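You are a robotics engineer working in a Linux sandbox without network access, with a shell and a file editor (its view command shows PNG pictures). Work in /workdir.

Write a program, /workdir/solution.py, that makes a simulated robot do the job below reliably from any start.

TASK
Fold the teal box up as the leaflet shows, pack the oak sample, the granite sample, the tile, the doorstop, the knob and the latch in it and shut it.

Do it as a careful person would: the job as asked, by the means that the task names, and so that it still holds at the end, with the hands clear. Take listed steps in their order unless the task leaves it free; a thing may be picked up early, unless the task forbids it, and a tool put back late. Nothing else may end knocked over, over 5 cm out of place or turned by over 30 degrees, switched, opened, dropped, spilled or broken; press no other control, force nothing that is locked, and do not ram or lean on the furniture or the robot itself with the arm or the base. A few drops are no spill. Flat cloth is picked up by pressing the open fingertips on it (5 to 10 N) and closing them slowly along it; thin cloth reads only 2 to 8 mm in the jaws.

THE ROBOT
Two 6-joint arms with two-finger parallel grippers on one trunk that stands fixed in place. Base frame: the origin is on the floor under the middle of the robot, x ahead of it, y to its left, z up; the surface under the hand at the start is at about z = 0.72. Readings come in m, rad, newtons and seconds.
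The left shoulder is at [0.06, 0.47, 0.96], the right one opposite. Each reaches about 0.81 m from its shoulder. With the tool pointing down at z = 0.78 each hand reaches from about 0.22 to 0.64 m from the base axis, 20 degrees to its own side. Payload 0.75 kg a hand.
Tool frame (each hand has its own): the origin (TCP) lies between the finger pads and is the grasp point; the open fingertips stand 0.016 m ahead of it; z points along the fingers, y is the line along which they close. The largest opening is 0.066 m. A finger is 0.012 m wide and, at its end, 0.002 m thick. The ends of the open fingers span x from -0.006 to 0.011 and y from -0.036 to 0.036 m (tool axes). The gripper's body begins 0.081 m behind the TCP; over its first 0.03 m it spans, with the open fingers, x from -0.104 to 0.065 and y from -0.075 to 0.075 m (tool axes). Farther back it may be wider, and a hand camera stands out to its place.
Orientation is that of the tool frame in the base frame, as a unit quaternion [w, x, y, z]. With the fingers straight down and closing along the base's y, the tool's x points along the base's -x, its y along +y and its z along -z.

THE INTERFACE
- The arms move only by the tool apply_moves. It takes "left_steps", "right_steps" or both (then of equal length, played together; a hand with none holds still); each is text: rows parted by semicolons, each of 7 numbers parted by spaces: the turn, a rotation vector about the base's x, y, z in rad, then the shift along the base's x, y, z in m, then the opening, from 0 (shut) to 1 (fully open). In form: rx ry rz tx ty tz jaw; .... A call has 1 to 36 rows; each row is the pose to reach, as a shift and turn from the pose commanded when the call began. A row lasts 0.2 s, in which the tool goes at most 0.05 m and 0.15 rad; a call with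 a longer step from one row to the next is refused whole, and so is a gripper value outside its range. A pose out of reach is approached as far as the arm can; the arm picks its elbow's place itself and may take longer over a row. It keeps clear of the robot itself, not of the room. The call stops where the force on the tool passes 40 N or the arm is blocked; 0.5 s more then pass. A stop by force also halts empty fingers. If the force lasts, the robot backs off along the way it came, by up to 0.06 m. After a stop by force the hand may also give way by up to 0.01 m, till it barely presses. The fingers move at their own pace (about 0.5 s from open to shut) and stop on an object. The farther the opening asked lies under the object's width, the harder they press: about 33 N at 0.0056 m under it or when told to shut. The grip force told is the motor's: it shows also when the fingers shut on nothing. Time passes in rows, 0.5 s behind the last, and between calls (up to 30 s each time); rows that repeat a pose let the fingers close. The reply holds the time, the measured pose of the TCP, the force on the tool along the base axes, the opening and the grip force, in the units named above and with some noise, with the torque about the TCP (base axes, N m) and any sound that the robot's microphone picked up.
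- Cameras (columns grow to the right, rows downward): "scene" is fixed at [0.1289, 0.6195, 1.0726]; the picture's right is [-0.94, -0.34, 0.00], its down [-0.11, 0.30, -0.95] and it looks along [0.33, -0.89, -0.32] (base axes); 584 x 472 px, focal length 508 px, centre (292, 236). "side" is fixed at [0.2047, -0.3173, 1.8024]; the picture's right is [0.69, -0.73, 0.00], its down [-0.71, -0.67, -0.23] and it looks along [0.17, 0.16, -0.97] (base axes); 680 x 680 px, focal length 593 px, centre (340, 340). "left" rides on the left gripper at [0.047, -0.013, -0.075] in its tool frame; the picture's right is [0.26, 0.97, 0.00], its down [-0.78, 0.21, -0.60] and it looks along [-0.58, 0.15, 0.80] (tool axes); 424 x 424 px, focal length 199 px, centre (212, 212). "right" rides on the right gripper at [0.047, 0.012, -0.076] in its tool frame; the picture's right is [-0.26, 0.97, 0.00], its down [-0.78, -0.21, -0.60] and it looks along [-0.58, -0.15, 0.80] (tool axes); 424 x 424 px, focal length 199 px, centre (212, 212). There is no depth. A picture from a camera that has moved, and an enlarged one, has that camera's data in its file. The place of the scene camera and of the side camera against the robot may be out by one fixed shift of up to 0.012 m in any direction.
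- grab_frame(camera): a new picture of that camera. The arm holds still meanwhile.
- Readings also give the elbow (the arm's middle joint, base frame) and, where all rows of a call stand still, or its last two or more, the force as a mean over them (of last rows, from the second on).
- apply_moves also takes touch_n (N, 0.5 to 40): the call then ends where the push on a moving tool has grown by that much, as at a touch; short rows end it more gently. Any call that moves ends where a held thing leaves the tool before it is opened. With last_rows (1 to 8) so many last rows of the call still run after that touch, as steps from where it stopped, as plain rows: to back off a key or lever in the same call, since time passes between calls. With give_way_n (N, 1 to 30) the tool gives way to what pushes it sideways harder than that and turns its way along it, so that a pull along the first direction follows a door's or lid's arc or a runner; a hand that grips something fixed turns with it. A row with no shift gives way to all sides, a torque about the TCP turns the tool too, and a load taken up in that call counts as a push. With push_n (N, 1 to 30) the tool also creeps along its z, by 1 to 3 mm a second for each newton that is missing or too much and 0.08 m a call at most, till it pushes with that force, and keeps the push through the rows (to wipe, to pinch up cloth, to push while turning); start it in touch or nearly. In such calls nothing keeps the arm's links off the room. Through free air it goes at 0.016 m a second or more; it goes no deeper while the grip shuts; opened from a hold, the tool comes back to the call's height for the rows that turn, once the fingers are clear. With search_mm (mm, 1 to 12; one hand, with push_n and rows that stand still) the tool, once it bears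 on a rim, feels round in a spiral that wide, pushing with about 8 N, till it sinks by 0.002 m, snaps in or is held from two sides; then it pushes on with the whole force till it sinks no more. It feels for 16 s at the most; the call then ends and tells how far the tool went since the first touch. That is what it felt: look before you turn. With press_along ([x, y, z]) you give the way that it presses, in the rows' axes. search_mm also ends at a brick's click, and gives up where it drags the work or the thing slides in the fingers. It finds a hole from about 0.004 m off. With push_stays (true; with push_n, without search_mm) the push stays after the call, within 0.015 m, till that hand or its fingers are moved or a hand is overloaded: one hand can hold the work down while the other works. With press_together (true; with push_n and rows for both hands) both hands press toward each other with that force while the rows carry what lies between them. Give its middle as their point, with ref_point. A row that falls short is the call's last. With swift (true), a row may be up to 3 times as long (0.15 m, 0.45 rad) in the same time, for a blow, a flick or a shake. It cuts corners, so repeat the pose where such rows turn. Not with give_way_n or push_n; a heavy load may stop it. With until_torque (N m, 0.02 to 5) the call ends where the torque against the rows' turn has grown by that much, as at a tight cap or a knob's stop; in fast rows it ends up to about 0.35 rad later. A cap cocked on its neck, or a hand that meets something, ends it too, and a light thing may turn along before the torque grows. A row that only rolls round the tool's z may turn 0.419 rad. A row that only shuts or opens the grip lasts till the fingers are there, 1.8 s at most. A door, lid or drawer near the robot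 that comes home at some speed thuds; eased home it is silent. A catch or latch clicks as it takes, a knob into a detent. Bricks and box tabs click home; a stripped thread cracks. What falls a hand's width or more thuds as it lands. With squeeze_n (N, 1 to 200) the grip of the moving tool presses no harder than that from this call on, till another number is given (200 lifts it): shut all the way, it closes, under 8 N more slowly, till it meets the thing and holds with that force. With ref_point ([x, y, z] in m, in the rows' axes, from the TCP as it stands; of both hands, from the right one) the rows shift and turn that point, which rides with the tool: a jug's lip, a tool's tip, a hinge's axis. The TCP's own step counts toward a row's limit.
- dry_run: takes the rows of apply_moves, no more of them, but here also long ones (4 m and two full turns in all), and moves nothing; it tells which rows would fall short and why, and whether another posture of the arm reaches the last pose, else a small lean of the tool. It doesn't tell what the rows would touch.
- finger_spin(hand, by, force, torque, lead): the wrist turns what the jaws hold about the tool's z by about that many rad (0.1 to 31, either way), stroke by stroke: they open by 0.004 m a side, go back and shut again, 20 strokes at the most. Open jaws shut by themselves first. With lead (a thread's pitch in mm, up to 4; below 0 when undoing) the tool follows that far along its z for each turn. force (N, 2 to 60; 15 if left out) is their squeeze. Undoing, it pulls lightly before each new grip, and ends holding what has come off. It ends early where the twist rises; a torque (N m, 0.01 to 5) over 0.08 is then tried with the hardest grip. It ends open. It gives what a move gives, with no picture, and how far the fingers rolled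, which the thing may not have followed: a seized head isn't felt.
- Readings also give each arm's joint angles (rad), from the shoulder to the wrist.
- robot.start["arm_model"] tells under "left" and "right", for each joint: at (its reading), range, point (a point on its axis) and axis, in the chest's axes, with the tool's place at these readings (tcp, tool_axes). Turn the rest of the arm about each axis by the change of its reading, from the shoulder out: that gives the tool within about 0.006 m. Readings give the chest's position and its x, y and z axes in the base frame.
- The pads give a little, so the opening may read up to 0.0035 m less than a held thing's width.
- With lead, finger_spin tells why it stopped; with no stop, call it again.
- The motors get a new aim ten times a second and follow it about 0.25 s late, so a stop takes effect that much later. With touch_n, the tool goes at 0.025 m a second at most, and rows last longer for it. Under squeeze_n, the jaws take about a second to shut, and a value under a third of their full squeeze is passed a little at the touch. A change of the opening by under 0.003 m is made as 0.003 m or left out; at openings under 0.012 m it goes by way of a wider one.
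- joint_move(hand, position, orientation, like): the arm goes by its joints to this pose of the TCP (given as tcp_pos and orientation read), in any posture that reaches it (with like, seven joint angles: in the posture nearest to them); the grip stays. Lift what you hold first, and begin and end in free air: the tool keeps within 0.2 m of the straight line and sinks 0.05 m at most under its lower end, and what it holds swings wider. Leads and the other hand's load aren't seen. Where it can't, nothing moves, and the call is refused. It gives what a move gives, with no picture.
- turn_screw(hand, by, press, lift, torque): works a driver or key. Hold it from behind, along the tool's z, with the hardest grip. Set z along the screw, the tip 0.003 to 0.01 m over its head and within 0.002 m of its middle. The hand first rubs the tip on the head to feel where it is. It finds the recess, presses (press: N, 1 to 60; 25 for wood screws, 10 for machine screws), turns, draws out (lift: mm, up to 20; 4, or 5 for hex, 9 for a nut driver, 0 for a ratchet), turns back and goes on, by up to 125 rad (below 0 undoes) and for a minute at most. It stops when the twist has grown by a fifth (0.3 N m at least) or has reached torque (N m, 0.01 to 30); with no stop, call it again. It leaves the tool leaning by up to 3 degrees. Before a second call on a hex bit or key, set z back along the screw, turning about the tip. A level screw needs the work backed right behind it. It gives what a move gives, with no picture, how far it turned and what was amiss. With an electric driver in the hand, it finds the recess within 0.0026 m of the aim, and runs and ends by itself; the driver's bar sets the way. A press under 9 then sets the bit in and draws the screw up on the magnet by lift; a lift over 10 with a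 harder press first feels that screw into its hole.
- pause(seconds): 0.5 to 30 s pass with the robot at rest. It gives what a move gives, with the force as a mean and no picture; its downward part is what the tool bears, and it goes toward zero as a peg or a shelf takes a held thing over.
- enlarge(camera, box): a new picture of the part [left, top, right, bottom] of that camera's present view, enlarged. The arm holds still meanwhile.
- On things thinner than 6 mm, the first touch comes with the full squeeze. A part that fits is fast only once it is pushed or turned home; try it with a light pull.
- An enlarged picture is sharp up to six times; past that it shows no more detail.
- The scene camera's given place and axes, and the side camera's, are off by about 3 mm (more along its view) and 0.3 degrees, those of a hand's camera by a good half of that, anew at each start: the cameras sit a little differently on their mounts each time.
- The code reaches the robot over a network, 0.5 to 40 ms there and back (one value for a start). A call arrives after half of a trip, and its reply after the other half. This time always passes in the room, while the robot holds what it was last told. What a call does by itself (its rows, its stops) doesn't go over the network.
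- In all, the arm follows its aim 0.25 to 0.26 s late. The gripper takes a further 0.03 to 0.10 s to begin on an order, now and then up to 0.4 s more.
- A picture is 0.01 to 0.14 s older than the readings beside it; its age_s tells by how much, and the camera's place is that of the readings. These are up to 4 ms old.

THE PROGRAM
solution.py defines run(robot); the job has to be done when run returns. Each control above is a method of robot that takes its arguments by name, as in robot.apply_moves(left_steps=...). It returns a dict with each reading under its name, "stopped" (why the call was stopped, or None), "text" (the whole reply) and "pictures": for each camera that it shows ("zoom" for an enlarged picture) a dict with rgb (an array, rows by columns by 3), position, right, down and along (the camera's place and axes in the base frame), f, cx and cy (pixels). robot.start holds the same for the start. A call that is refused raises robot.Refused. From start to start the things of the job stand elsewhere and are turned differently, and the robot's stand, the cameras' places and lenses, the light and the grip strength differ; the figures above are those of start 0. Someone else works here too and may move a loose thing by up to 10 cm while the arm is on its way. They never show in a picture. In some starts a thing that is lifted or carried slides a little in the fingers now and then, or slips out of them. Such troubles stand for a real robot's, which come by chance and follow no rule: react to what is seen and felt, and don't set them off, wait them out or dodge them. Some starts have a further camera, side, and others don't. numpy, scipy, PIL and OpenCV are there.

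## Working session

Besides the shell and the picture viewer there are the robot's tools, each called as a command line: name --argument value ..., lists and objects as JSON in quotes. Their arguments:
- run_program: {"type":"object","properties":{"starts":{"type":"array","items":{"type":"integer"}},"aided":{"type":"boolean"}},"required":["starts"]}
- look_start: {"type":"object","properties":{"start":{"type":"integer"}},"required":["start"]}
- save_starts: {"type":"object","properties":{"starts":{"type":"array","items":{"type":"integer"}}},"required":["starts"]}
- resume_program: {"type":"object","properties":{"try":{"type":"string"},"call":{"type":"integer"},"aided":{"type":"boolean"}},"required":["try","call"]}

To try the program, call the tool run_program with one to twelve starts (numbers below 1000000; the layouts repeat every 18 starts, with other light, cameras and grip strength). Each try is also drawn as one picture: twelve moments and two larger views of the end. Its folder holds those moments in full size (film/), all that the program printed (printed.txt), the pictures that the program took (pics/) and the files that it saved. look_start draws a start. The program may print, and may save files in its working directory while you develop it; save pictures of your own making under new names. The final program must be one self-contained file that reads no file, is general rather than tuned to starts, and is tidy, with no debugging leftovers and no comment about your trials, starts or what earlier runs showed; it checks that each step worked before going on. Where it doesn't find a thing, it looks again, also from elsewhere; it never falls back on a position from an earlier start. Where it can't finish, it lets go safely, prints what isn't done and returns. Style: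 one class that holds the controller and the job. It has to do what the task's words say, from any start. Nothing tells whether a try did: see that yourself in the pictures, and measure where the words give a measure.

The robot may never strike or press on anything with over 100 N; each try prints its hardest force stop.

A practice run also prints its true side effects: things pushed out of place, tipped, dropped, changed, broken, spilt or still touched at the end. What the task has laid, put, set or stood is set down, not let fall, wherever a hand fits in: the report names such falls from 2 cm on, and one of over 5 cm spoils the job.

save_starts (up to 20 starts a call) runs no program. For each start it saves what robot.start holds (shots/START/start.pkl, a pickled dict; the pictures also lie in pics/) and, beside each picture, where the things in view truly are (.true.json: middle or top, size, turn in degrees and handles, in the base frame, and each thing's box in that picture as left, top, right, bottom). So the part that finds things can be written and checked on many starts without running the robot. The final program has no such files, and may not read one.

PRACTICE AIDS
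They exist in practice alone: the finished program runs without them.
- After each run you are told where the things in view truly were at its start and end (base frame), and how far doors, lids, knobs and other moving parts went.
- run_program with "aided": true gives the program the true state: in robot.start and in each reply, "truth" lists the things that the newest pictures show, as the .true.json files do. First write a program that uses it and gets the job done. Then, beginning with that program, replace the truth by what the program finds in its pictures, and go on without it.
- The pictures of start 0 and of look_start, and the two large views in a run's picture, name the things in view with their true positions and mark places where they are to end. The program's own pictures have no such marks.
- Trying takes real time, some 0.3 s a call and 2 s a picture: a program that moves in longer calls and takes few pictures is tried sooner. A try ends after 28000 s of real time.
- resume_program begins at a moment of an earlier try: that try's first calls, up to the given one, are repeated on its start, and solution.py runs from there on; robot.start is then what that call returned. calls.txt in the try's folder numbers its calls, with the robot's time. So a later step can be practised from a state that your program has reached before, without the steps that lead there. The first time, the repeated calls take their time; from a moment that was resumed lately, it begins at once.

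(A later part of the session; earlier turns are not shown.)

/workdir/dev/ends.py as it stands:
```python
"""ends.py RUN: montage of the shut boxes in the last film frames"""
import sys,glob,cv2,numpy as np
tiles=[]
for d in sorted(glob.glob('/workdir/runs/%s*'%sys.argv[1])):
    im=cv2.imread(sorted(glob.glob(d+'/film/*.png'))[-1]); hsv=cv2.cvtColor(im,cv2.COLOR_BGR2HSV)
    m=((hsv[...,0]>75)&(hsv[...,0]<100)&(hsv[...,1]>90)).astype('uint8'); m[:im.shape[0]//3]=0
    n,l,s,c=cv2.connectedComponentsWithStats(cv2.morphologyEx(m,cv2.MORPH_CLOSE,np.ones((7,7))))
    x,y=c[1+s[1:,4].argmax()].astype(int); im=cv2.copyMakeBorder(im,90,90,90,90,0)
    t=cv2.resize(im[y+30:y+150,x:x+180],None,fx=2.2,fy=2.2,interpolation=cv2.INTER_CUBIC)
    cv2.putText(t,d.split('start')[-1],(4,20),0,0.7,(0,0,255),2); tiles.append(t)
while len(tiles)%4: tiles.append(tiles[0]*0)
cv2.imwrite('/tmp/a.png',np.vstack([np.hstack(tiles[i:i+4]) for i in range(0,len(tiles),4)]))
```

run_program --starts '[151,152,153,154,155,156,157,158,159,160]'

```text
start 151: the program ran to its end; ended at 1403 s after 729 calls; force stops 0; side effects: none; picture: runs/102_start151/film.png
truly, at the start (base frame, m): teal box middle [0.371, -0.232, 0.721], turned -157.0 degrees; oak sample middle [0.396, 0.089, 0.729], turned 101.0 degrees; teal box inside top [0.372, -0.233, 0.723], turned -157.0 degrees; granite sample middle [0.506, 0.188, 0.729], turned -92.0 degrees; tile middle [0.527, 0.022, 0.729], turned -156.0 degrees; doorstop middle [0.277, 0.03, 0.731], turned -13.0 degrees; knob middle [0.6, -0.05, 0.731], turned -174.0 degrees; latch middle [0.285, 0.139, 0.73], turned -127.0 degrees; teal box front wall middle [0.322, -0.116, 0.721], turned to -0.0 degrees (shut 90.0, open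 0.0); teal box left side middle [0.483, -0.184, 0.721], turned to 0.0 degrees (shut 90.0, open 0.0); teal box left front ear middle [0.432, -0.067, 0.721], turned to -0.0 degrees (shut 90.0, open 0.0); teal box wall top middle [0.311, -0.09, 0.721], turned to -0.0 degrees (shut 90.0, open 0.0); teal box inner wall middle [0.3, -0.065, 0.721], turned to 0.0 degrees (shut 90.0, open 0.0); teal box right side middle [0.26, -0.279, 0.721], turned to 0.0 degrees (shut 90.0, open 0.0); teal box right front ear middle [0.21, -0.162, 0.721], turned to -0.0 degrees (shut 90.0, open 0.0); teal box back wall middle [0.421, -0.348, 0.721], turned to -0.0 degrees (shut 90.0, open 0.0)
truly, at the end (base frame, m): teal box middle [0.368, -0.1, 0.721], turned -162.0 degrees; oak sample middle [0.401, -0.039, 0.732], turned -73.0 degrees; teal box inside top [0.369, -0.102, 0.723], turned -162.0 degrees; granite sample middle [0.307, -0.073, 0.732], turned -72.0 degrees; tile middle [0.339, -0.172, 0.732], turned -71.0 degrees; doorstop middle [0.438, -0.144, 0.734], turned 44.0 degrees; knob middle [0.426, -0.098, 0.734], turned 102.0 degrees; latch middle [0.372, -0.103, 0.733], turned -72.0 degrees; teal box right back ear middle [0.332, -0.215, 0.746], turned to 89.6 degrees (shut 90.0, open 0.0); teal box back wall middle [0.399, -0.197, 0.746], turned to 89.7 degrees (shut 90.0, open 0.0); teal box right lid wing middle [0.281, -0.13, 0.748], turned to 90.9 degrees (shut 90.0, open 0.0); teal box left back ear middle [0.464, -0.173, 0.746], turned to 89.6 degrees (shut 90.0, open 0.0); teal box right side middle [0.276, -0.129, 0.746], turned to 89.4 degrees (shut 90.0, open 0.0); teal box lid middle [0.37, -0.105, 0.767], turned to 92.3 degrees (shut 90.0, open 0.0)
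truly, parts that move: teal box front wall turns from 90 (shut) to 0 (open) degrees: -0 at the start, -1.9 to 90.8 on the way, 89.4 at the end; teal box left side turns from 90 (shut) to 0 (open) degrees: 0 at the start, -0.5 to 139.3 on the way, 89.2 at the end; teal box left front ear turns from 90 (shut) to 0 (open) degrees: -0 at the start, -8.1 to 157.4 on the way, 89.6 at the end; teal box wall top turns from 90 (shut) to 0 (open) degrees: -0 at the start, -0.9 to 98.7 on the way, 90.4 at the end; teal box inner wall turns from 90 (shut) to 0 (open) degrees: 0 at the start, 0 to 108.9 on the way, 88.7 at the end; teal box right side turns from 90 (shut) to 0 (open) degrees: 0 at the start, -0.3 to 138.4 on the way, 89.4 at the end; teal box right front ear turns from 90 (shut) to 0 (open) degrees: -0 at the start, -6.2 to 158.5 on the way, 89.6 at the end; teal box back wall turns from 90 (shut) to 0 (open) degrees: -0 at the start, -0.6 to 89.7 on the way, 89.7 at the end
raise side did not work: stopped in row 11 (right hand): the held thing left the tool; the commanded pose is now the measured one
The box is folded, packed and shut.

start 152: the program ran to its end; ended at 1343 s after 693 calls; force stops 0; side effects: none; picture: runs/102_start152/film.png
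truly, at the start (base frame, m): teal box middle [0.367, -0.185, 0.721], turned 153.0 degrees; oak sample middle [0.264, 0.211, 0.729], turned -100.0 degrees; teal box inside top [0.366, -0.186, 0.723], turned 153.0 degrees; granite sample middle [0.286, 0.102, 0.729], turned 27.0 degrees; tile middle [0.423, 0.148, 0.729], turned 83.0 degrees; doorstop middle [0.483, 0.235, 0.731], turned -178.0 degrees; knob middle [0.409, 0.263, 0.731], turned 176.0 degrees; latch middle [0.546, 0.055, 0.73], turned -29.0 degrees; teal box right front ear middle [0.316, -0.016, 0.721], turned to -0.0 degrees (shut 90.0, open 0.0); teal box right side middle [0.259, -0.13, 0.721], turned to 0.0 degrees (shut 90.0, open 0.0); teal box front wall middle [0.424, -0.072, 0.721], turned to -0.0 degrees (shut 90.0, open 0.0); teal box wall top middle [0.436, -0.047, 0.721], turned to -0.0 degrees (shut 90.0, open 0.0); teal box inner wall middle [0.449, -0.023, 0.721], turned to 0.0 degrees (shut 90.0, open 0.0); teal box left front ear middle [0.532, -0.126, 0.721], turned to -0.0 degrees (shut 90.0, open 0.0); teal box right back ear middle [0.202, -0.242, 0.721], turned to 0.0 degrees (shut 90.0, open 0.0); teal box left side middle [0.475, -0.239, 0.721], turned to 0.0 degrees (shut 90.0, open 0.0)
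truly, at the end (base frame, m): teal box middle [0.367, -0.114, 0.721], turned -164.0 degrees; oak sample middle [0.335, -0.181, 0.732], turned -77.0 degrees; teal box inside top [0.367, -0.116, 0.723], turned -164.0 degrees; granite sample middle [0.398, -0.056, 0.732], turned -74.0 degrees; tile middle [0.306, -0.089, 0.732], turned 107.0 degrees; doorstop middle [0.433, -0.157, 0.734], turned -61.0 degrees; knob middle [0.42, -0.112, 0.734], turned -49.0 degrees; latch middle [0.367, -0.121, 0.733], turned -74.0 degrees; teal box right back ear middle [0.327, -0.228, 0.746], turned to 89.9 degrees (shut 90.0, open 0.0); teal box back wall middle [0.395, -0.212, 0.746], turned to 90.4 degrees (shut 90.0, open 0.0); teal box right lid wing middle [0.278, -0.142, 0.748], turned to 87.8 degrees (shut 90.0, open 0.0); teal box right side middle [0.274, -0.141, 0.746], turned to 89.4 degrees (shut 90.0, open 0.0); teal box left back ear middle [0.46, -0.19, 0.746], turned to 89.9 degrees (shut 90.0, open 0.0); teal box lid middle [0.368, -0.119, 0.768], turned to 91.3 degrees (shut 90.0, open 0.0)
truly, parts that move: teal box right front ear turns from 90 (shut) to 0 (open) degrees: -0 at the start, -6.6 to 158.8 on the way, 89.6 at the end; teal box right side turns from 90 (shut) to 0 (open) degrees: 0 at the start, -0.8 to 138.6 on the way, 89.4 at the end; teal box front wall turns from 90 (shut) to 0 (open) degrees: -0 at the start, -2.1 to 91.5 on the way, 89.4 at the end; teal box wall top turns from 90 (shut) to 0 (open) degrees: -0 at the start, -0.1 to 99.9 on the way, 88.5 at the end; teal box inner wall turns from 90 (shut) to 0 (open) degrees: 0 at the start, 0 to 109.2 on the way, 90.7 at the end; teal box left front ear turns from 90 (shut) to 0 (open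) degrees: -0 at the start, -6.8 to 157.5 on the way, 89.6 at the end; teal box right back ear turns from 90 (shut) to 0 (open) degrees: 0 at the start, -6.3 to 158.9 on the way, 89.9 at the end; teal box left side turns from 90 (shut) to 0 (open) degrees: 0 at the start, -0.1 to 139 on the way, 89.1 at the end
The box is folded, packed and shut.

start 153: the program ran to its end; ended at 1381 s after 685 calls; force stops 0; side effects: none; picture: runs/102_start153/film.png
truly, at the start (base frame, m): teal box middle [0.384, -0.353, 0.721], turned -151.0 degrees; oak sample middle [0.293, 0.035, 0.729], turned 102.0 degrees; teal box inside top [0.385, -0.355, 0.723], turned -151.0 degrees; granite sample middle [0.595, -0.075, 0.729], turned 37.0 degrees; tile middle [0.54, 0.15, 0.729], turned -178.0 degrees; doorstop middle [0.435, -0.013, 0.731], turned 130.0 degrees; knob middle [0.291, 0.142, 0.731], turned 3.0 degrees; latch middle [0.59, 0.037, 0.73], turned 172.0 degrees; teal box front wall middle [0.323, -0.243, 0.721], turned to -0.0 degrees (shut 90.0, open 0.0); teal box left front ear middle [0.428, -0.183, 0.721], turned to -0.0 degrees (shut 90.0, open 0.0); teal box wall top middle [0.309, -0.219, 0.721], turned to -0.0 degrees (shut 90.0, open 0.0); teal box inner wall middle [0.296, -0.195, 0.721], turned to 0.0 degrees (shut 90.0, open 0.0); teal box left side middle [0.49, -0.295, 0.721], turned to 0.0 degrees (shut 90.0, open 0.0); teal box right front ear middle [0.216, -0.301, 0.721], turned to -0.0 degrees (shut 90.0, open 0.0); teal box right side middle [0.278, -0.412, 0.721], turned to 0.0 degrees (shut 90.0, open 0.0); teal box back wall middle [0.446, -0.464, 0.721], turned to -0.0 degrees (shut 90.0, open 0.0)
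truly, at the end (base frame, m): teal box middle [0.344, -0.104, 0.721], turned -171.0 degrees; oak sample middle [0.388, -0.054, 0.732], turned 99.0 degrees; teal box inside top [0.344, -0.106, 0.723], turned -171.0 degrees; granite sample middle [0.306, -0.174, 0.732], turned 100.0 degrees; tile middle [0.289, -0.07, 0.732], turned 98.0 degrees; doorstop middle [0.406, -0.156, 0.734], turned 100.0 degrees; knob middle [0.401, -0.112, 0.734], turned 111.0 degrees; latch middle [0.345, -0.1, 0.733], turned 98.0 degrees; teal box right back ear middle [0.29, -0.212, 0.746], turned to 89.5 degrees (shut 90.0, open 0.0); teal box back wall middle [0.359, -0.205, 0.746], turned to 88.9 degrees (shut 90.0, open 0.0); teal box left back ear middle [0.427, -0.191, 0.746], turned to 89.5 degrees (shut 90.0, open 0.0); teal box lid middle [0.345, -0.11, 0.767], turned to 93.0 degrees (shut 90.0, open 0.0); teal box right lid wing middle [0.253, -0.121, 0.748], turned to 90.1 degrees (shut 90.0, open 0.0); teal box right side middle [0.248, -0.118, 0.746], turned to 89.5 degrees (shut 90.0, open 0.0)
truly, parts that move: teal box front wall turns from 90 (shut) to 0 (open) degrees: -0 at the start, -0.7 to 90.5 on the way, 89.4 at the end; teal box left front ear turns from 90 (shut) to 0 (open) degrees: -0 at the start, -8.6 to 158 on the way, 89.6 at the end; teal box wall top turns from 90 (shut) to 0 (open) degrees: -0 at the start, -0.2 to 99.3 on the way, 88.7 at the end; teal box inner wall turns from 90 (shut) to 0 (open) degrees: 0 at the start, 0 to 108.8 on the way, 90.4 at the end; teal box left side turns from 90 (shut) to 0 (open) degrees: 0 at the start, 0 to 139.5 on the way, 89.1 at the end; teal box right front ear turns from 90 (shut) to 0 (open) degrees: -0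 at the start, -6.9 to 158 on the way, 89.6 at the end; teal box right side turns from 90 (shut) to 0 (open) degrees: 0 at the start, -0.1 to 138.9 on the way, 89.5 at the end; teal box back wall turns from 90 (shut) to 0 (open) degrees: -0 at the start, -0.5 to 88.9 on the way, 88.9 at the end
The box is folded, packed and shut.

start 154: the program ran to its end; ended at 1622 s after 870 calls; force stops 0; side effects: none; picture: runs/102_start154/film.png
truly, at the start (base frame, m): teal box middle [0.432, -0.243, 0.721], turned 157.0 degrees; oak sample middle [0.431, 0.028, 0.729], turned -38.0 degrees; teal box inside top [0.431, -0.244, 0.723], turned 157.0 degrees; granite sample middle [0.464, 0.131, 0.729], turned 172.0 degrees; tile middle [0.595, 0.255, 0.729], turned 10.0 degrees; doorstop middle [0.317, 0.102, 0.731], turned -146.0 degrees; knob middle [0.385, 0.285, 0.731], turned -137.0 degrees; latch middle [0.639, 0.092, 0.73], turned 44.0 degrees; teal box right front ear middle [0.371, -0.078, 0.721], turned to -0.0 degrees (shut 90.0, open 0.0); teal box right side middle [0.32, -0.195, 0.721], turned to 0.0 degrees (shut 90.0, open 0.0); teal box front wall middle [0.481, -0.127, 0.721], turned to -0.0 degrees (shut 90.0, open 0.0); teal box wall top middle [0.492, -0.101, 0.721], turned to -0.0 degrees (shut 90.0, open 0.0); teal box inner wall middle [0.503, -0.076, 0.721], turned to 0.0 degrees (shut 90.0, open 0.0); teal box right back ear middle [0.271, -0.31, 0.721], turned to 0.0 degrees (shut 90.0, open 0.0); teal box left front ear middle [0.593, -0.173, 0.721], turned to -0.0 degrees (shut 90.0, open 0.0); teal box back wall middle [0.382, -0.359, 0.721], turned to -0.0 degrees (shut 90.0, open 0.0)
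truly, at the end (base frame, m): teal box middle [0.382, -0.108, 0.721], turned -164.0 degrees; oak sample middle [0.352, -0.172, 0.732], turned -75.0 degrees; teal box inside top [0.382, -0.11, 0.723], turned -164.0 degrees; granite sample middle [0.421, -0.049, 0.732], turned -75.0 degrees; tile middle [0.325, -0.075, 0.732], turned -75.0 degrees; doorstop middle [0.451, -0.152, 0.734], turned 89.0 degrees; knob middle [0.436, -0.105, 0.734], turned -36.0 degrees; latch middle [0.386, -0.11, 0.733], turned -74.0 degrees; teal box back wall middle [0.409, -0.207, 0.746], turned to 87.5 degrees (shut 90.0, open 0.0); teal box right lid wing middle [0.294, -0.136, 0.753], turned to 89.6 degrees (shut 90.0, open 0.0); teal box right side middle [0.288, -0.134, 0.746], turned to 89.5 degrees (shut 90.0, open 0.0); teal box left back ear middle [0.475, -0.183, 0.746], turned to 91.1 degrees (shut 90.0, open 0.0); teal box lid middle [0.383, -0.115, 0.772], turned to 91.3 degrees (shut 90.0, open 0.0)
truly, parts that move: teal box right front ear turns from 90 (shut) to 0 (open) degrees: -0 at the start, -6.9 to 157.8 on the way, 89.6 at the end; teal box right side turns from 90 (shut) to 0 (open) degrees: 0 at the start, -0.4 to 138.9 on the way, 89.5 at the end; teal box front wall turns from 90 (shut) to 0 (open) degrees: -0 at the start, -1.6 to 91.1 on the way, 89.5 at the end; teal box wall top turns from 90 (shut) to 0 (open) degrees: -0 at the start, -0.2 to 106.4 on the way, 81.5 at the end; teal box inner wall turns from 90 (shut) to 0 (open) degrees: 0 at the start, 0 to 108.8 on the way, 97.6 at the end; teal box right back ear turns from 90 (shut) to 0 (open) degrees: 0 at the start, -6.8 to 157.8 on the way, 91.1 at the end; teal box left front ear turns from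 90 (shut) to 0 (open) degrees: -0 at the start, -7.3 to 158.6 on the way, 89.6 at the end; teal box back wall turns from 90 (shut) to 0 (open) degrees: -0 at the start, -0.9 to 87.5 on the way, 87.5 at the end
pack did not work: a pose was out of reach
pack did not work: the left hand holds 0.0 mm
The box is folded, packed and shut.

start 155: the program ran to its end; ended at 1449 s after 767 calls; force stops 0; side effects: none; picture: runs/102_start155/film.png
truly, at the start (base frame, m): teal box middle [0.365, -0.251, 0.721], turned 151.0 degrees; oak sample middle [0.39, 0.074, 0.729], turned 87.0 degrees; teal box inside top [0.364, -0.253, 0.723], turned 151.0 degrees; granite sample middle [0.578, -0.038, 0.729], turned -91.0 degrees; tile middle [0.417, 0.19, 0.729], turned -106.0 degrees; doorstop middle [0.28, 0.011, 0.731], turned 17.0 degrees; knob middle [0.53, 0.16, 0.731], turned 85.0 degrees; latch middle [0.268, 0.098, 0.73], turned 92.0 degrees; teal box left side middle [0.472, -0.309, 0.721], turned to 0.0 degrees (shut 90.0, open 0.0); teal box front wall middle [0.426, -0.14, 0.721], turned to -0.0 degrees (shut 90.0, open 0.0); teal box wall top middle [0.439, -0.116, 0.721], turned to -0.0 degrees (shut 90.0, open 0.0); teal box left front ear middle [0.532, -0.197, 0.721], turned to -0.0 degrees (shut 90.0, open 0.0); teal box back wall middle [0.305, -0.362, 0.721], turned to -0.0 degrees (shut 90.0, open 0.0); teal box right side middle [0.259, -0.193, 0.721], turned to 0.0 degrees (shut 90.0, open 0.0); teal box inner wall middle [0.452, -0.092, 0.721], turned to 0.0 degrees (shut 90.0, open 0.0); teal box left back ear middle [0.411, -0.419, 0.721], turned to 0.0 degrees (shut 90.0, open 0.0)
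truly, at the end (base frame, m): teal box middle [0.345, -0.097, 0.721], turned -172.0 degrees; oak sample middle [0.39, -0.046, 0.732], turned 97.0 degrees; teal box inside top [0.345, -0.098, 0.723], turned -172.0 degrees; granite sample middle [0.307, -0.163, 0.732], turned -80.0 degrees; tile middle [0.288, -0.061, 0.732], turned 98.0 degrees; doorstop middle [0.408, -0.152, 0.734], turned 105.0 degrees; knob middle [0.394, -0.106, 0.734], turned 123.0 degrees; latch middle [0.346, -0.098, 0.733], turned -82.0 degrees; teal box right back ear middle [0.29, -0.204, 0.746], turned to 89.7 degrees (shut 90.0, open 0.0); teal box back wall middle [0.359, -0.198, 0.746], turned to 88.6 degrees (shut 90.0, open 0.0); teal box left back ear middle [0.427, -0.184, 0.746], turned to 89.9 degrees (shut 90.0, open 0.0); teal box lid middle [0.346, -0.103, 0.767], turned to 93.3 degrees (shut 90.0, open 0.0); teal box right lid wing middle [0.254, -0.113, 0.748], turned to 89.5 degrees (shut 90.0, open 0.0); teal box right side middle [0.249, -0.11, 0.746], turned to 89.5 degrees (shut 90.0, open 0.0)
truly, parts that move: teal box left side turns from 90 (shut) to 0 (open) degrees: 0 at the start, -0.1 to 138.8 on the way, 88.8 at the end; teal box front wall turns from 90 (shut) to 0 (open) degrees: -0 at the start, -1.7 to 90.6 on the way, 89.4 at the end; teal box wall top turns from 90 (shut) to 0 (open) degrees: -0 at the start, -0.2 to 99.1 on the way, 83.7 at the end; teal box left front ear turns from 90 (shut) to 0 (open) degrees: -0 at the start, -6.5 to 156.5 on the way, 89.6 at the end; teal box back wall turns from 90 (shut) to 0 (open) degrees: -0 at the start, -0.5 to 88.6 on the way, 88.6 at the end; teal box right side turns from 90 (shut) to 0 (open) degrees: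 0 at the start, -0.1 to 139 on the way, 89.5 at the end; teal box inner wall turns from 90 (shut) to 0 (open) degrees: 0 at the start, 0 to 108.8 on the way, 95.4 at the end; teal box left back ear turns from 90 (shut) to 0 (open) degrees: 0 at the start, -7.1 to 158.5 on the way, 89.9 at the end
turn ears did not work: the box is not where it was
The box is folded, packed and shut.

start 156: the program ran to its end; ended at 1378 s after 738 calls; force stops 0; side effects: none; picture: runs/102_start156/film.png
truly, at the start (base frame, m): teal box middle [0.439, -0.276, 0.721], turned 171.0 degrees; oak sample middle [0.517, -0.016, 0.729], turned 8.0 degrees; teal box inside top [0.439, -0.278, 0.723], turned 171.0 degrees; granite sample middle [0.381, 0.088, 0.729], turned 100.0 degrees; tile middle [0.59, 0.135, 0.729], turned 67.0 degrees; doorstop middle [0.272, 0.023, 0.731], turned -35.0 degrees; knob middle [0.4, 0.257, 0.731], turned 57.0 degrees; latch middle [0.299, 0.173, 0.73], turned 3.0 degrees; teal box right front ear middle [0.34, -0.131, 0.721], turned to -0.0 degrees (shut 90.0, open 0.0); teal box right side middle [0.32, -0.257, 0.721], turned to 0.0 degrees (shut 90.0, open 0.0); teal box front wall middle [0.46, -0.152, 0.721], turned to -0.0 degrees (shut 90.0, open 0.0); teal box wall top middle [0.464, -0.124, 0.721], turned to -0.0 degrees (shut 90.0, open 0.0); teal box inner wall middle [0.469, -0.097, 0.721], turned to 0.0 degrees (shut 90.0, open 0.0); teal box left front ear middle [0.579, -0.17, 0.721], turned to -0.0 degrees (shut 90.0, open 0.0); teal box right back ear middle [0.3, -0.381, 0.721], turned to 0.0 degrees (shut 90.0, open 0.0); teal box left side middle [0.559, -0.296, 0.721], turned to 0.0 degrees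 (shut 90.0, open 0.0)
truly, at the end (base frame, m): teal box middle [0.355, -0.103, 0.721], turned -165.0 degrees; oak sample middle [0.323, -0.166, 0.732], turned 104.0 degrees; teal box inside top [0.355, -0.105, 0.723], turned -165.0 degrees; granite sample middle [0.391, -0.052, 0.732], turned 105.0 degrees; tile middle [0.298, -0.075, 0.732], turned 100.0 degrees; doorstop middle [0.421, -0.148, 0.734], turned -106.0 degrees; knob middle [0.408, -0.103, 0.734], turned 164.0 degrees; latch middle [0.355, -0.111, 0.733], turned 104.0 degrees; teal box right back ear middle [0.313, -0.216, 0.746], turned to 89.6 degrees (shut 90.0, open 0.0); teal box back wall middle [0.381, -0.202, 0.746], turned to 89.1 degrees (shut 90.0, open 0.0); teal box left back ear middle [0.447, -0.181, 0.746], turned to 89.8 degrees (shut 90.0, open 0.0); teal box right lid wing middle [0.267, -0.129, 0.749], turned to 90.1 degrees (shut 90.0, open 0.0); teal box right side middle [0.261, -0.128, 0.746], turned to 89.3 degrees (shut 90.0, open 0.0); teal box lid middle [0.356, -0.109, 0.769], turned to 92.1 degrees (shut 90.0, open 0.0)
truly, parts that move: teal box right front ear turns from 90 (shut) to 0 (open) degrees: -0 at the start, -8.2 to 157.9 on the way, 89.6 at the end; teal box right side turns from 90 (shut) to 0 (open) degrees: 0 at the start, -1 to 139.3 on the way, 89.3 at the end; teal box front wall turns from 90 (shut) to 0 (open) degrees: -0 at the start, -2.3 to 91.2 on the way, 89.5 at the end; teal box wall top turns from 90 (shut) to 0 (open) degrees: -0 at the start, -0.1 to 106 on the way, 82.4 at the end; teal box inner wall turns from 90 (shut) to 0 (open) degrees: 0 at the start, 0 to 108.2 on the way, 96.7 at the end; teal box left front ear turns from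 90 (shut) to 0 (open) degrees: -0 at the start, -6.4 to 158 on the way, 89.6 at the end; teal box right back ear turns from 90 (shut) to 0 (open) degrees: 0 at the start, -7.3 to 158.5 on the way, 89.6 at the end; teal box left side turns from 90 (shut) to 0 (open) degrees: 0 at the start, -0.1 to 138.7 on the way, 88.7 at the end
pack did not work: the doorstop is not where it was
The box is folded, packed and shut.

start 157: the program ran to its end; ended at 1433 s after 746 calls; force stops 0; side effects: none; picture: runs/102_start157/film.png
truly, at the start (base frame, m): teal box middle [0.326, -0.139, 0.721], turned 173.0 degrees; oak sample middle [0.314, 0.246, 0.729], turned -37.0 degrees; teal box inside top [0.326, -0.141, 0.723], turned 173.0 degrees; granite sample middle [0.413, 0.164, 0.729], turned 97.0 degrees; tile middle [0.571, 0.258, 0.729], turned 13.0 degrees; doorstop middle [0.332, 0.104, 0.731], turned -41.0 degrees; knob middle [0.638, 0.171, 0.731], turned -11.0 degrees; latch middle [0.508, 0.18, 0.73], turned -174.0 degrees; teal box front wall middle [0.341, -0.014, 0.721], turned to -0.0 degrees (shut 90.0, open 0.0); teal box wall top middle [0.344, 0.014, 0.721], turned to -0.0 degrees (shut 90.0, open 0.0); teal box inner wall middle [0.347, 0.041, 0.721], turned to 0.0 degrees (shut 90.0, open 0.0); teal box left front ear middle [0.461, -0.027, 0.721], turned to -0.0 degrees (shut 90.0, open 0.0); teal box left side middle [0.446, -0.154, 0.721], turned to 0.0 degrees (shut 90.0, open 0.0); teal box right front ear middle [0.221, 0.001, 0.721], turned to -0.0 degrees (shut 90.0, open 0.0); teal box right side middle [0.206, -0.125, 0.721], turned to 0.0 degrees (shut 90.0, open 0.0); teal box back wall middle [0.311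, -0.265, 0.721], turned to -0.0 degrees (shut 90.0, open 0.0)
truly, at the end (base frame, m): teal box middle [0.365, -0.098, 0.721], turned -161.0 degrees; oak sample middle [0.336, -0.169, 0.732], turned 109.0 degrees; teal box inside top [0.365, -0.1, 0.723], turned -161.0 degrees; granite sample middle [0.398, -0.039, 0.732], turned 109.0 degrees; tile middle [0.303, -0.076, 0.732], turned 109.0 degrees; doorstop middle [0.436, -0.139, 0.734], turned -162.0 degrees; knob middle [0.419, -0.092, 0.734], turned -11.0 degrees; latch middle [0.368, -0.106, 0.733], turned 110.0 degrees; teal box right back ear middle [0.331, -0.214, 0.746], turned to 89.6 degrees (shut 90.0, open 0.0); teal box back wall middle [0.398, -0.194, 0.746], turned to 89.9 degrees (shut 90.0, open 0.0); teal box right lid wing middle [0.278, -0.13, 0.748], turned to 88.7 degrees (shut 90.0, open 0.0); teal box right side middle [0.273, -0.13, 0.746], turned to 89.4 degrees (shut 90.0, open 0.0); teal box left back ear middle [0.462, -0.169, 0.746], turned to 89.6 degrees (shut 90.0, open 0.0); teal box lid middle [0.366, -0.103, 0.767], turned to 92.1 degrees (shut 90.0, open 0.0)
truly, parts that move: teal box front wall turns from 90 (shut) to 0 (open) degrees: -0 at the start, -2.8 to 91.1 on the way, 89.4 at the end; teal box wall top turns from 90 (shut) to 0 (open) degrees: -0 at the start, -0.2 to 102.2 on the way, 88.6 at the end; teal box inner wall turns from 90 (shut) to 0 (open) degrees: 0 at the start, 0 to 110 on the way, 90.6 at the end; teal box left front ear turns from 90 (shut) to 0 (open) degrees: -0 at the start, -6.4 to 158.1 on the way, 89.6 at the end; teal box left side turns from 90 (shut) to 0 (open) degrees: 0 at the start, -0.1 to 138.7 on the way, 89.1 at the end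; teal box right front ear turns from 90 (shut) to 0 (open) degrees: -0 at the start, -5.3 to 157.3 on the way, 89.6 at the end; teal box right side turns from 90 (shut) to 0 (open) degrees: 0 at the start, -0.3 to 138.1 on the way, 89.4 at the end; teal box back wall turns from 90 (shut) to 0 (open) degrees: -0 at the start, -2 to 89.9 on the way, 89.9 at the end
pack did not work: the left hand holds 0.0 mm
The box is folded, packed and shut.

start 158: the program ran to its end; ended at 1512 s after 788 calls; force stops 1, the hardest at 40 N; side effects: none; picture: runs/102_start158/film.png
truly, at the start (base frame, m): teal box middle [0.434, -0.181, 0.721], turned 165.0 degrees; oak sample middle [0.413, 0.267, 0.729], turned -163.0 degrees; teal box inside top [0.433, -0.183, 0.723], turned 165.0 degrees; granite sample middle [0.392, 0.109, 0.729], turned -40.0 degrees; tile middle [0.658, 0.203, 0.729], turned -133.0 degrees; doorstop middle [0.255, 0.069, 0.731], turned -8.0 degrees; knob middle [0.419, 0.196, 0.731], turned -73.0 degrees; latch middle [0.272, 0.233, 0.73], turned 16.0 degrees; teal box right side middle [0.316, -0.15, 0.721], turned to 0.0 degrees (shut 90.0, open 0.0); teal box right front ear middle [0.349, -0.027, 0.721], turned to -0.0 degrees (shut 90.0, open 0.0); teal box front wall middle [0.466, -0.059, 0.721], turned to -0.0 degrees (shut 90.0, open 0.0); teal box right back ear middle [0.285, -0.272, 0.721], turned to 0.0 degrees (shut 90.0, open 0.0); teal box wall top middle [0.473, -0.032, 0.721], turned to -0.0 degrees (shut 90.0, open 0.0); teal box inner wall middle [0.48, -0.006, 0.721], turned to 0.0 degrees (shut 90.0, open 0.0); teal box back wall middle [0.401, -0.303, 0.721], turned to -0.0 degrees (shut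 90.0, open 0.0)
truly, at the end (base frame, m): teal box middle [0.339, -0.1, 0.721], turned -172.0 degrees; oak sample middle [0.38, -0.051, 0.732], turned 97.0 degrees; teal box inside top [0.339, -0.102, 0.723], turned -172.0 degrees; granite sample middle [0.283, -0.067, 0.732], turned 98.0 degrees; tile middle [0.3, -0.163, 0.732], turned 102.0 degrees; doorstop middle [0.396, -0.153, 0.734], turned 88.0 degrees; knob middle [0.393, -0.106, 0.734], turned 25.0 degrees; latch middle [0.341, -0.108, 0.733], turned 97.0 degrees; teal box right back ear middle [0.284, -0.207, 0.746], turned to 89.4 degrees (shut 90.0, open 0.0); teal box back wall middle [0.353, -0.202, 0.746], turned to 87.3 degrees (shut 90.0, open 0.0); teal box left back ear middle [0.421, -0.189, 0.746], turned to 89.4 degrees (shut 90.0, open 0.0); teal box lid middle [0.34, -0.108, 0.772], turned to 91.8 degrees (shut 90.0, open 0.0); teal box right lid wing middle [0.248, -0.116, 0.753], turned to 89.9 degrees (shut 90.0, open 0.0); teal box right side middle [0.243, -0.113, 0.746], turned to 89.4 degrees (shut 90.0, open 0.0)
truly, parts that move: teal box right side turns from 90 (shut) to 0 (open) degrees: 0 at the start, -0.2 to 137.7 on the way, 89.4 at the end; teal box right front ear turns from 90 (shut) to 0 (open) degrees: -0 at the start, -4.7 to 157.7 on the way, 89.6 at the end; teal box front wall turns from 90 (shut) to 0 (open) degrees: -0 at the start, -1.8 to 91.5 on the way, 89.4 at the end; teal box right back ear turns from 90 (shut) to 0 (open) degrees: 0 at the start, -5 to 158.5 on the way, 89.4 at the end; teal box wall top turns from 90 (shut) to 0 (open) degrees: -0 at the start, -0.2 to 102.6 on the way, 89.3 at the end; teal box inner wall turns from 90 (shut)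 to 0 (open) degrees: 0 at the start, 0 to 109.6 on the way, 89.9 at the end; teal box back wall turns from 90 (shut) to 0 (open) degrees: -0 at the start, -0.6 to 87.3 on the way, 87.3 at the end; teal box right lid wing turns from 90 (shut) to 0 (open) degrees: 0 at the start, -1.6 to 151.4 on the way, 89.9 at the end
roll in did not work: stopped in row 3 (left hand): the held thing left the tool; the commanded pose is now the measured one
pack did not work: the left hand holds 0.0 mm
pack did not work: stopped in row 7 (left hand): the held thing left the tool; the commanded pose is now the measured one
The box is folded, packed and shut.

start 159: the program ran to its end; ended at 1666 s after 898 calls; force stops 0; side effects: none; picture: runs/102_start159/film.png
truly, at the start (base frame, m): teal box middle [0.31, -0.242, 0.721], turned 179.0 degrees; oak sample middle [0.21, 0.167, 0.729], turned 132.0 degrees; teal box inside top [0.31, -0.243, 0.723], turned 179.0 degrees; granite sample middle [0.458, 0.076, 0.729], turned -84.0 degrees; tile middle [0.44, -0.022, 0.729], turned -170.0 degrees; doorstop middle [0.232, 0.008, 0.731], turned -86.0 degrees; knob middle [0.569, 0.003, 0.731], turned -165.0 degrees; latch middle [0.503, -0.203, 0.73], turned 68.0 degrees; teal box left side middle [0.431, -0.244, 0.721], turned to 0.0 degrees (shut 90.0, open 0.0); teal box left back ear middle [0.428, -0.37, 0.721], turned to 0.0 degrees (shut 90.0, open 0.0); teal box back wall middle [0.307, -0.368, 0.721], turned to -0.0 degrees (shut 90.0, open 0.0); teal box left front ear middle [0.434, -0.117, 0.721], turned to -0.0 degrees (shut 90.0, open 0.0); teal box front wall middle [0.312, -0.116, 0.721], turned to -0.0 degrees (shut 90.0, open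 0.0); teal box right side middle [0.189, -0.239, 0.721], turned to 0.0 degrees (shut 90.0, open 0.0); teal box wall top middle [0.313, -0.088, 0.721], turned to -0.0 degrees (shut 90.0, open 0.0); teal box right back ear middle [0.186, -0.365, 0.721], turned to 0.0 degrees (shut 90.0, open 0.0)
truly, at the end (base frame, m): teal box middle [0.385, -0.266, 0.721], turned -174.0 degrees; oak sample middle [0.342, -0.325, 0.732], turned -83.0 degrees; teal box inside top [0.385, -0.268, 0.723], turned -174.0 degrees; granite sample middle [0.329, -0.232, 0.732], turned 96.0 degrees; tile middle [0.429, -0.217, 0.732], turned 96.0 degrees; doorstop middle [0.444, -0.321, 0.734], turned 41.0 degrees; knob middle [0.436, -0.267, 0.734], turned 171.0 degrees; latch middle [0.386, -0.277, 0.733], turned 98.0 degrees; teal box right back ear middle [0.327, -0.372, 0.746], turned to 89.8 degrees (shut 90.0, open 0.0); teal box back wall middle [0.396, -0.369, 0.746], turned to 87.4 degrees (shut 90.0, open 0.0); teal box lid middle [0.385, -0.274, 0.771], turned to 92.2 degrees (shut 90.0, open 0.0); teal box right lid wing middle [0.293, -0.28, 0.752], turned to 89.4 degrees (shut 90.0, open 0.0); teal box right side middle [0.288, -0.277, 0.746], turned to 89.5 degrees (shut 90.0, open 0.0); teal box left back ear middle [0.464, -0.357, 0.746], turned to 89.8 degrees (shut 90.0, open 0.0); teal box left lid wing middle [0.477, -0.26, 0.752], turned to 89.4 degrees (shut 90.0, open 0.0); teal box wall top middle [0.374, -0.169, 0.771], turned to 84.5 degrees (shut 90.0, open 0.0)
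truly, parts that move: teal box left side turns from 90 (shut) to 0 (open) degrees: 0 at the start, -0.2 to 140.1 on the way, 88.9 at the end; teal box left back ear turns from 90 (shut) to 0 (open) degrees: 0 at the start, -8.9 to 157.6 on the way, 89.8 at the end; teal box back wall turns from 90 (shut) to 0 (open) degrees: -0 at the start, -3 to 87.4 on the way, 87.4 at the end; teal box left front ear turns from 90 (shut) to 0 (open) degrees: -0 at the start, -10.5 to 155.9 on the way, 89.6 at the end; teal box front wall turns from 90 (shut) to 0 (open) degrees: -0 at the start, -4.1 to 90.5 on the way, 89.4 at the end; teal box right side turns from 90 (shut) to 0 (open) degrees: 0 at the start, -0.1 to 138.9 on the way, 89.5 at the end; teal box wall top turns from 90 (shut) to 0 (open) degrees: -0 at the start, -0.2 to 97.7 on the way, 84.5 at the end; teal box right back ear turns from 90 (shut) to 0 (open) degrees: 0 at the start, -6.8 to 158 on the way, 89.8 at the end
The box is folded, packed and shut.

start 160: the program ran to its end; ended at 1362 s after 712 calls; force stops 0; side effects: none; picture: runs/102_start160/film.png
truly, at the start (base frame, m): teal box middle [0.396, -0.306, 0.721], turned -173.0 degrees; oak sample middle [0.448, 0.24, 0.729], turned -105.0 degrees; teal box inside top [0.396, -0.308, 0.723], turned -173.0 degrees; granite sample middle [0.538, 0.023, 0.729], turned 152.0 degrees; tile middle [0.602, 0.108, 0.729], turned 159.0 degrees; doorstop middle [0.268, 0.157, 0.731], turned -161.0 degrees; knob middle [0.438, 0.008, 0.731], turned 64.0 degrees; latch middle [0.454, 0.1, 0.73], turned -173.0 degrees; teal box front wall middle [0.382, -0.18, 0.721], turned to -0.0 degrees (shut 90.0, open 0.0); teal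 box wall top middle [0.379, -0.153, 0.721], turned to -0.0 degrees (shut 90.0, open 0.0); teal box inner wall middle [0.375, -0.126, 0.721], turned to 0.0 degrees (shut 90.0, open 0.0); teal box left front ear middle [0.502, -0.165, 0.721], turned to -0.0 degrees (shut 90.0, open 0.0); teal box right front ear middle [0.261, -0.193, 0.721], turned to -0.0 degrees (shut 90.0, open 0.0); teal box left side middle [0.517, -0.292, 0.721], turned to 0.0 degrees (shut 90.0, open 0.0); teal box right side middle [0.276, -0.32, 0.721], turned to 0.0 degrees (shut 90.0, open 0.0); teal box back wall middle [0.411, -0.431, 0.721], turned to -0.0 degrees (shut 90.0, open 0.0)
truly, at the end (base frame, m): teal box middle [0.375, -0.119, 0.721], turned -170.0 degrees; oak sample middle [0.316, -0.083, 0.732], turned -81.0 degrees; teal box inside top [0.375, -0.121, 0.723], turned -170.0 degrees; granite sample middle [0.335, -0.176, 0.732], turned 99.0 degrees; tile middle [0.416, -0.069, 0.732], turned 99.0 degrees; doorstop middle [0.44, -0.171, 0.734], turned -31.0 degrees; knob middle [0.427, -0.126, 0.734], turned -125.0 degrees; latch middle [0.375, -0.123, 0.733], turned 100.0 degrees; teal box right back ear middle [0.324, -0.228, 0.746], turned to 89.7 degrees (shut 90.0, open 0.0); teal box back wall middle [0.392, -0.22, 0.746], turned to 89.6 degrees (shut 90.0, open 0.0); teal box left back ear middle [0.46, -0.204, 0.746], turned to 89.6 degrees (shut 90.0, open 0.0); teal box right lid wing middle [0.285, -0.138, 0.748], turned to 89.5 degrees (shut 90.0, open 0.0); teal box lid middle [0.376, -0.125, 0.767], turned to 92.4 degrees (shut 90.0, open 0.0); teal box right side middle [0.28, -0.136, 0.746], turned to 89.4 degrees (shut 90.0, open 0.0); teal box left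 lid wing middle [0.466, -0.106, 0.748], turned to 89.1 degrees (shut 90.0, open 0.0)
truly, parts that move: teal box front wall turns from 90 (shut) to 0 (open) degrees: -0 at the start, -0.5 to 90.8 on the way, 89.4 at the end; teal box wall top turns from 90 (shut) to 0 (open) degrees: -0 at the start, -0.1 to 98.8 on the way, 86.6 at the end; teal box inner wall turns from 90 (shut) to 0 (open) degrees: 0 at the start, 0 to 108.8 on the way, 92.6 at the end; teal box left front ear turns from 90 (shut) to 0 (open) degrees: -0 at the start, -7.9 to 158.9 on the way, 89.6 at the end; teal box right front ear turns from 90 (shut) to 0 (open) degrees: -0 at the start, -6.2 to 157.4 on the way, 89.6 at the end; teal box left side turns from 90 (shut) to 0 (open) degrees: 0 at the start, -0.2 to 139.2 on the way, 89 at the end; teal box right side turns from 90 (shut) to 0 (open) degrees: 0 at the start, -0.1 to 138.4 on the way, 89.4 at the end; teal box back wall turns from 90 (shut) to 0 (open) degrees: -0 at the start, -0.9 to 89.6 on the way, 89.6 at the end
The box is folded, packed and shut.
```

```bash
cd /workdir/dev && python3 ends.py 102; ls ../runs/102_start151 ../runs/102_start151/film
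```

```text
../runs/102_start151:
calls.txt
film
film.png
pics
printed.txt
solution.py

../runs/102_start151/film:
00_0s.png
01_40s.png
02_97s.png
03_143s.png
04_222s.png
05_311s.png
06_500s.png
07_691s.png
08_899s.png
09_1056s.png
10_1251s.png
11_1403s.png
```

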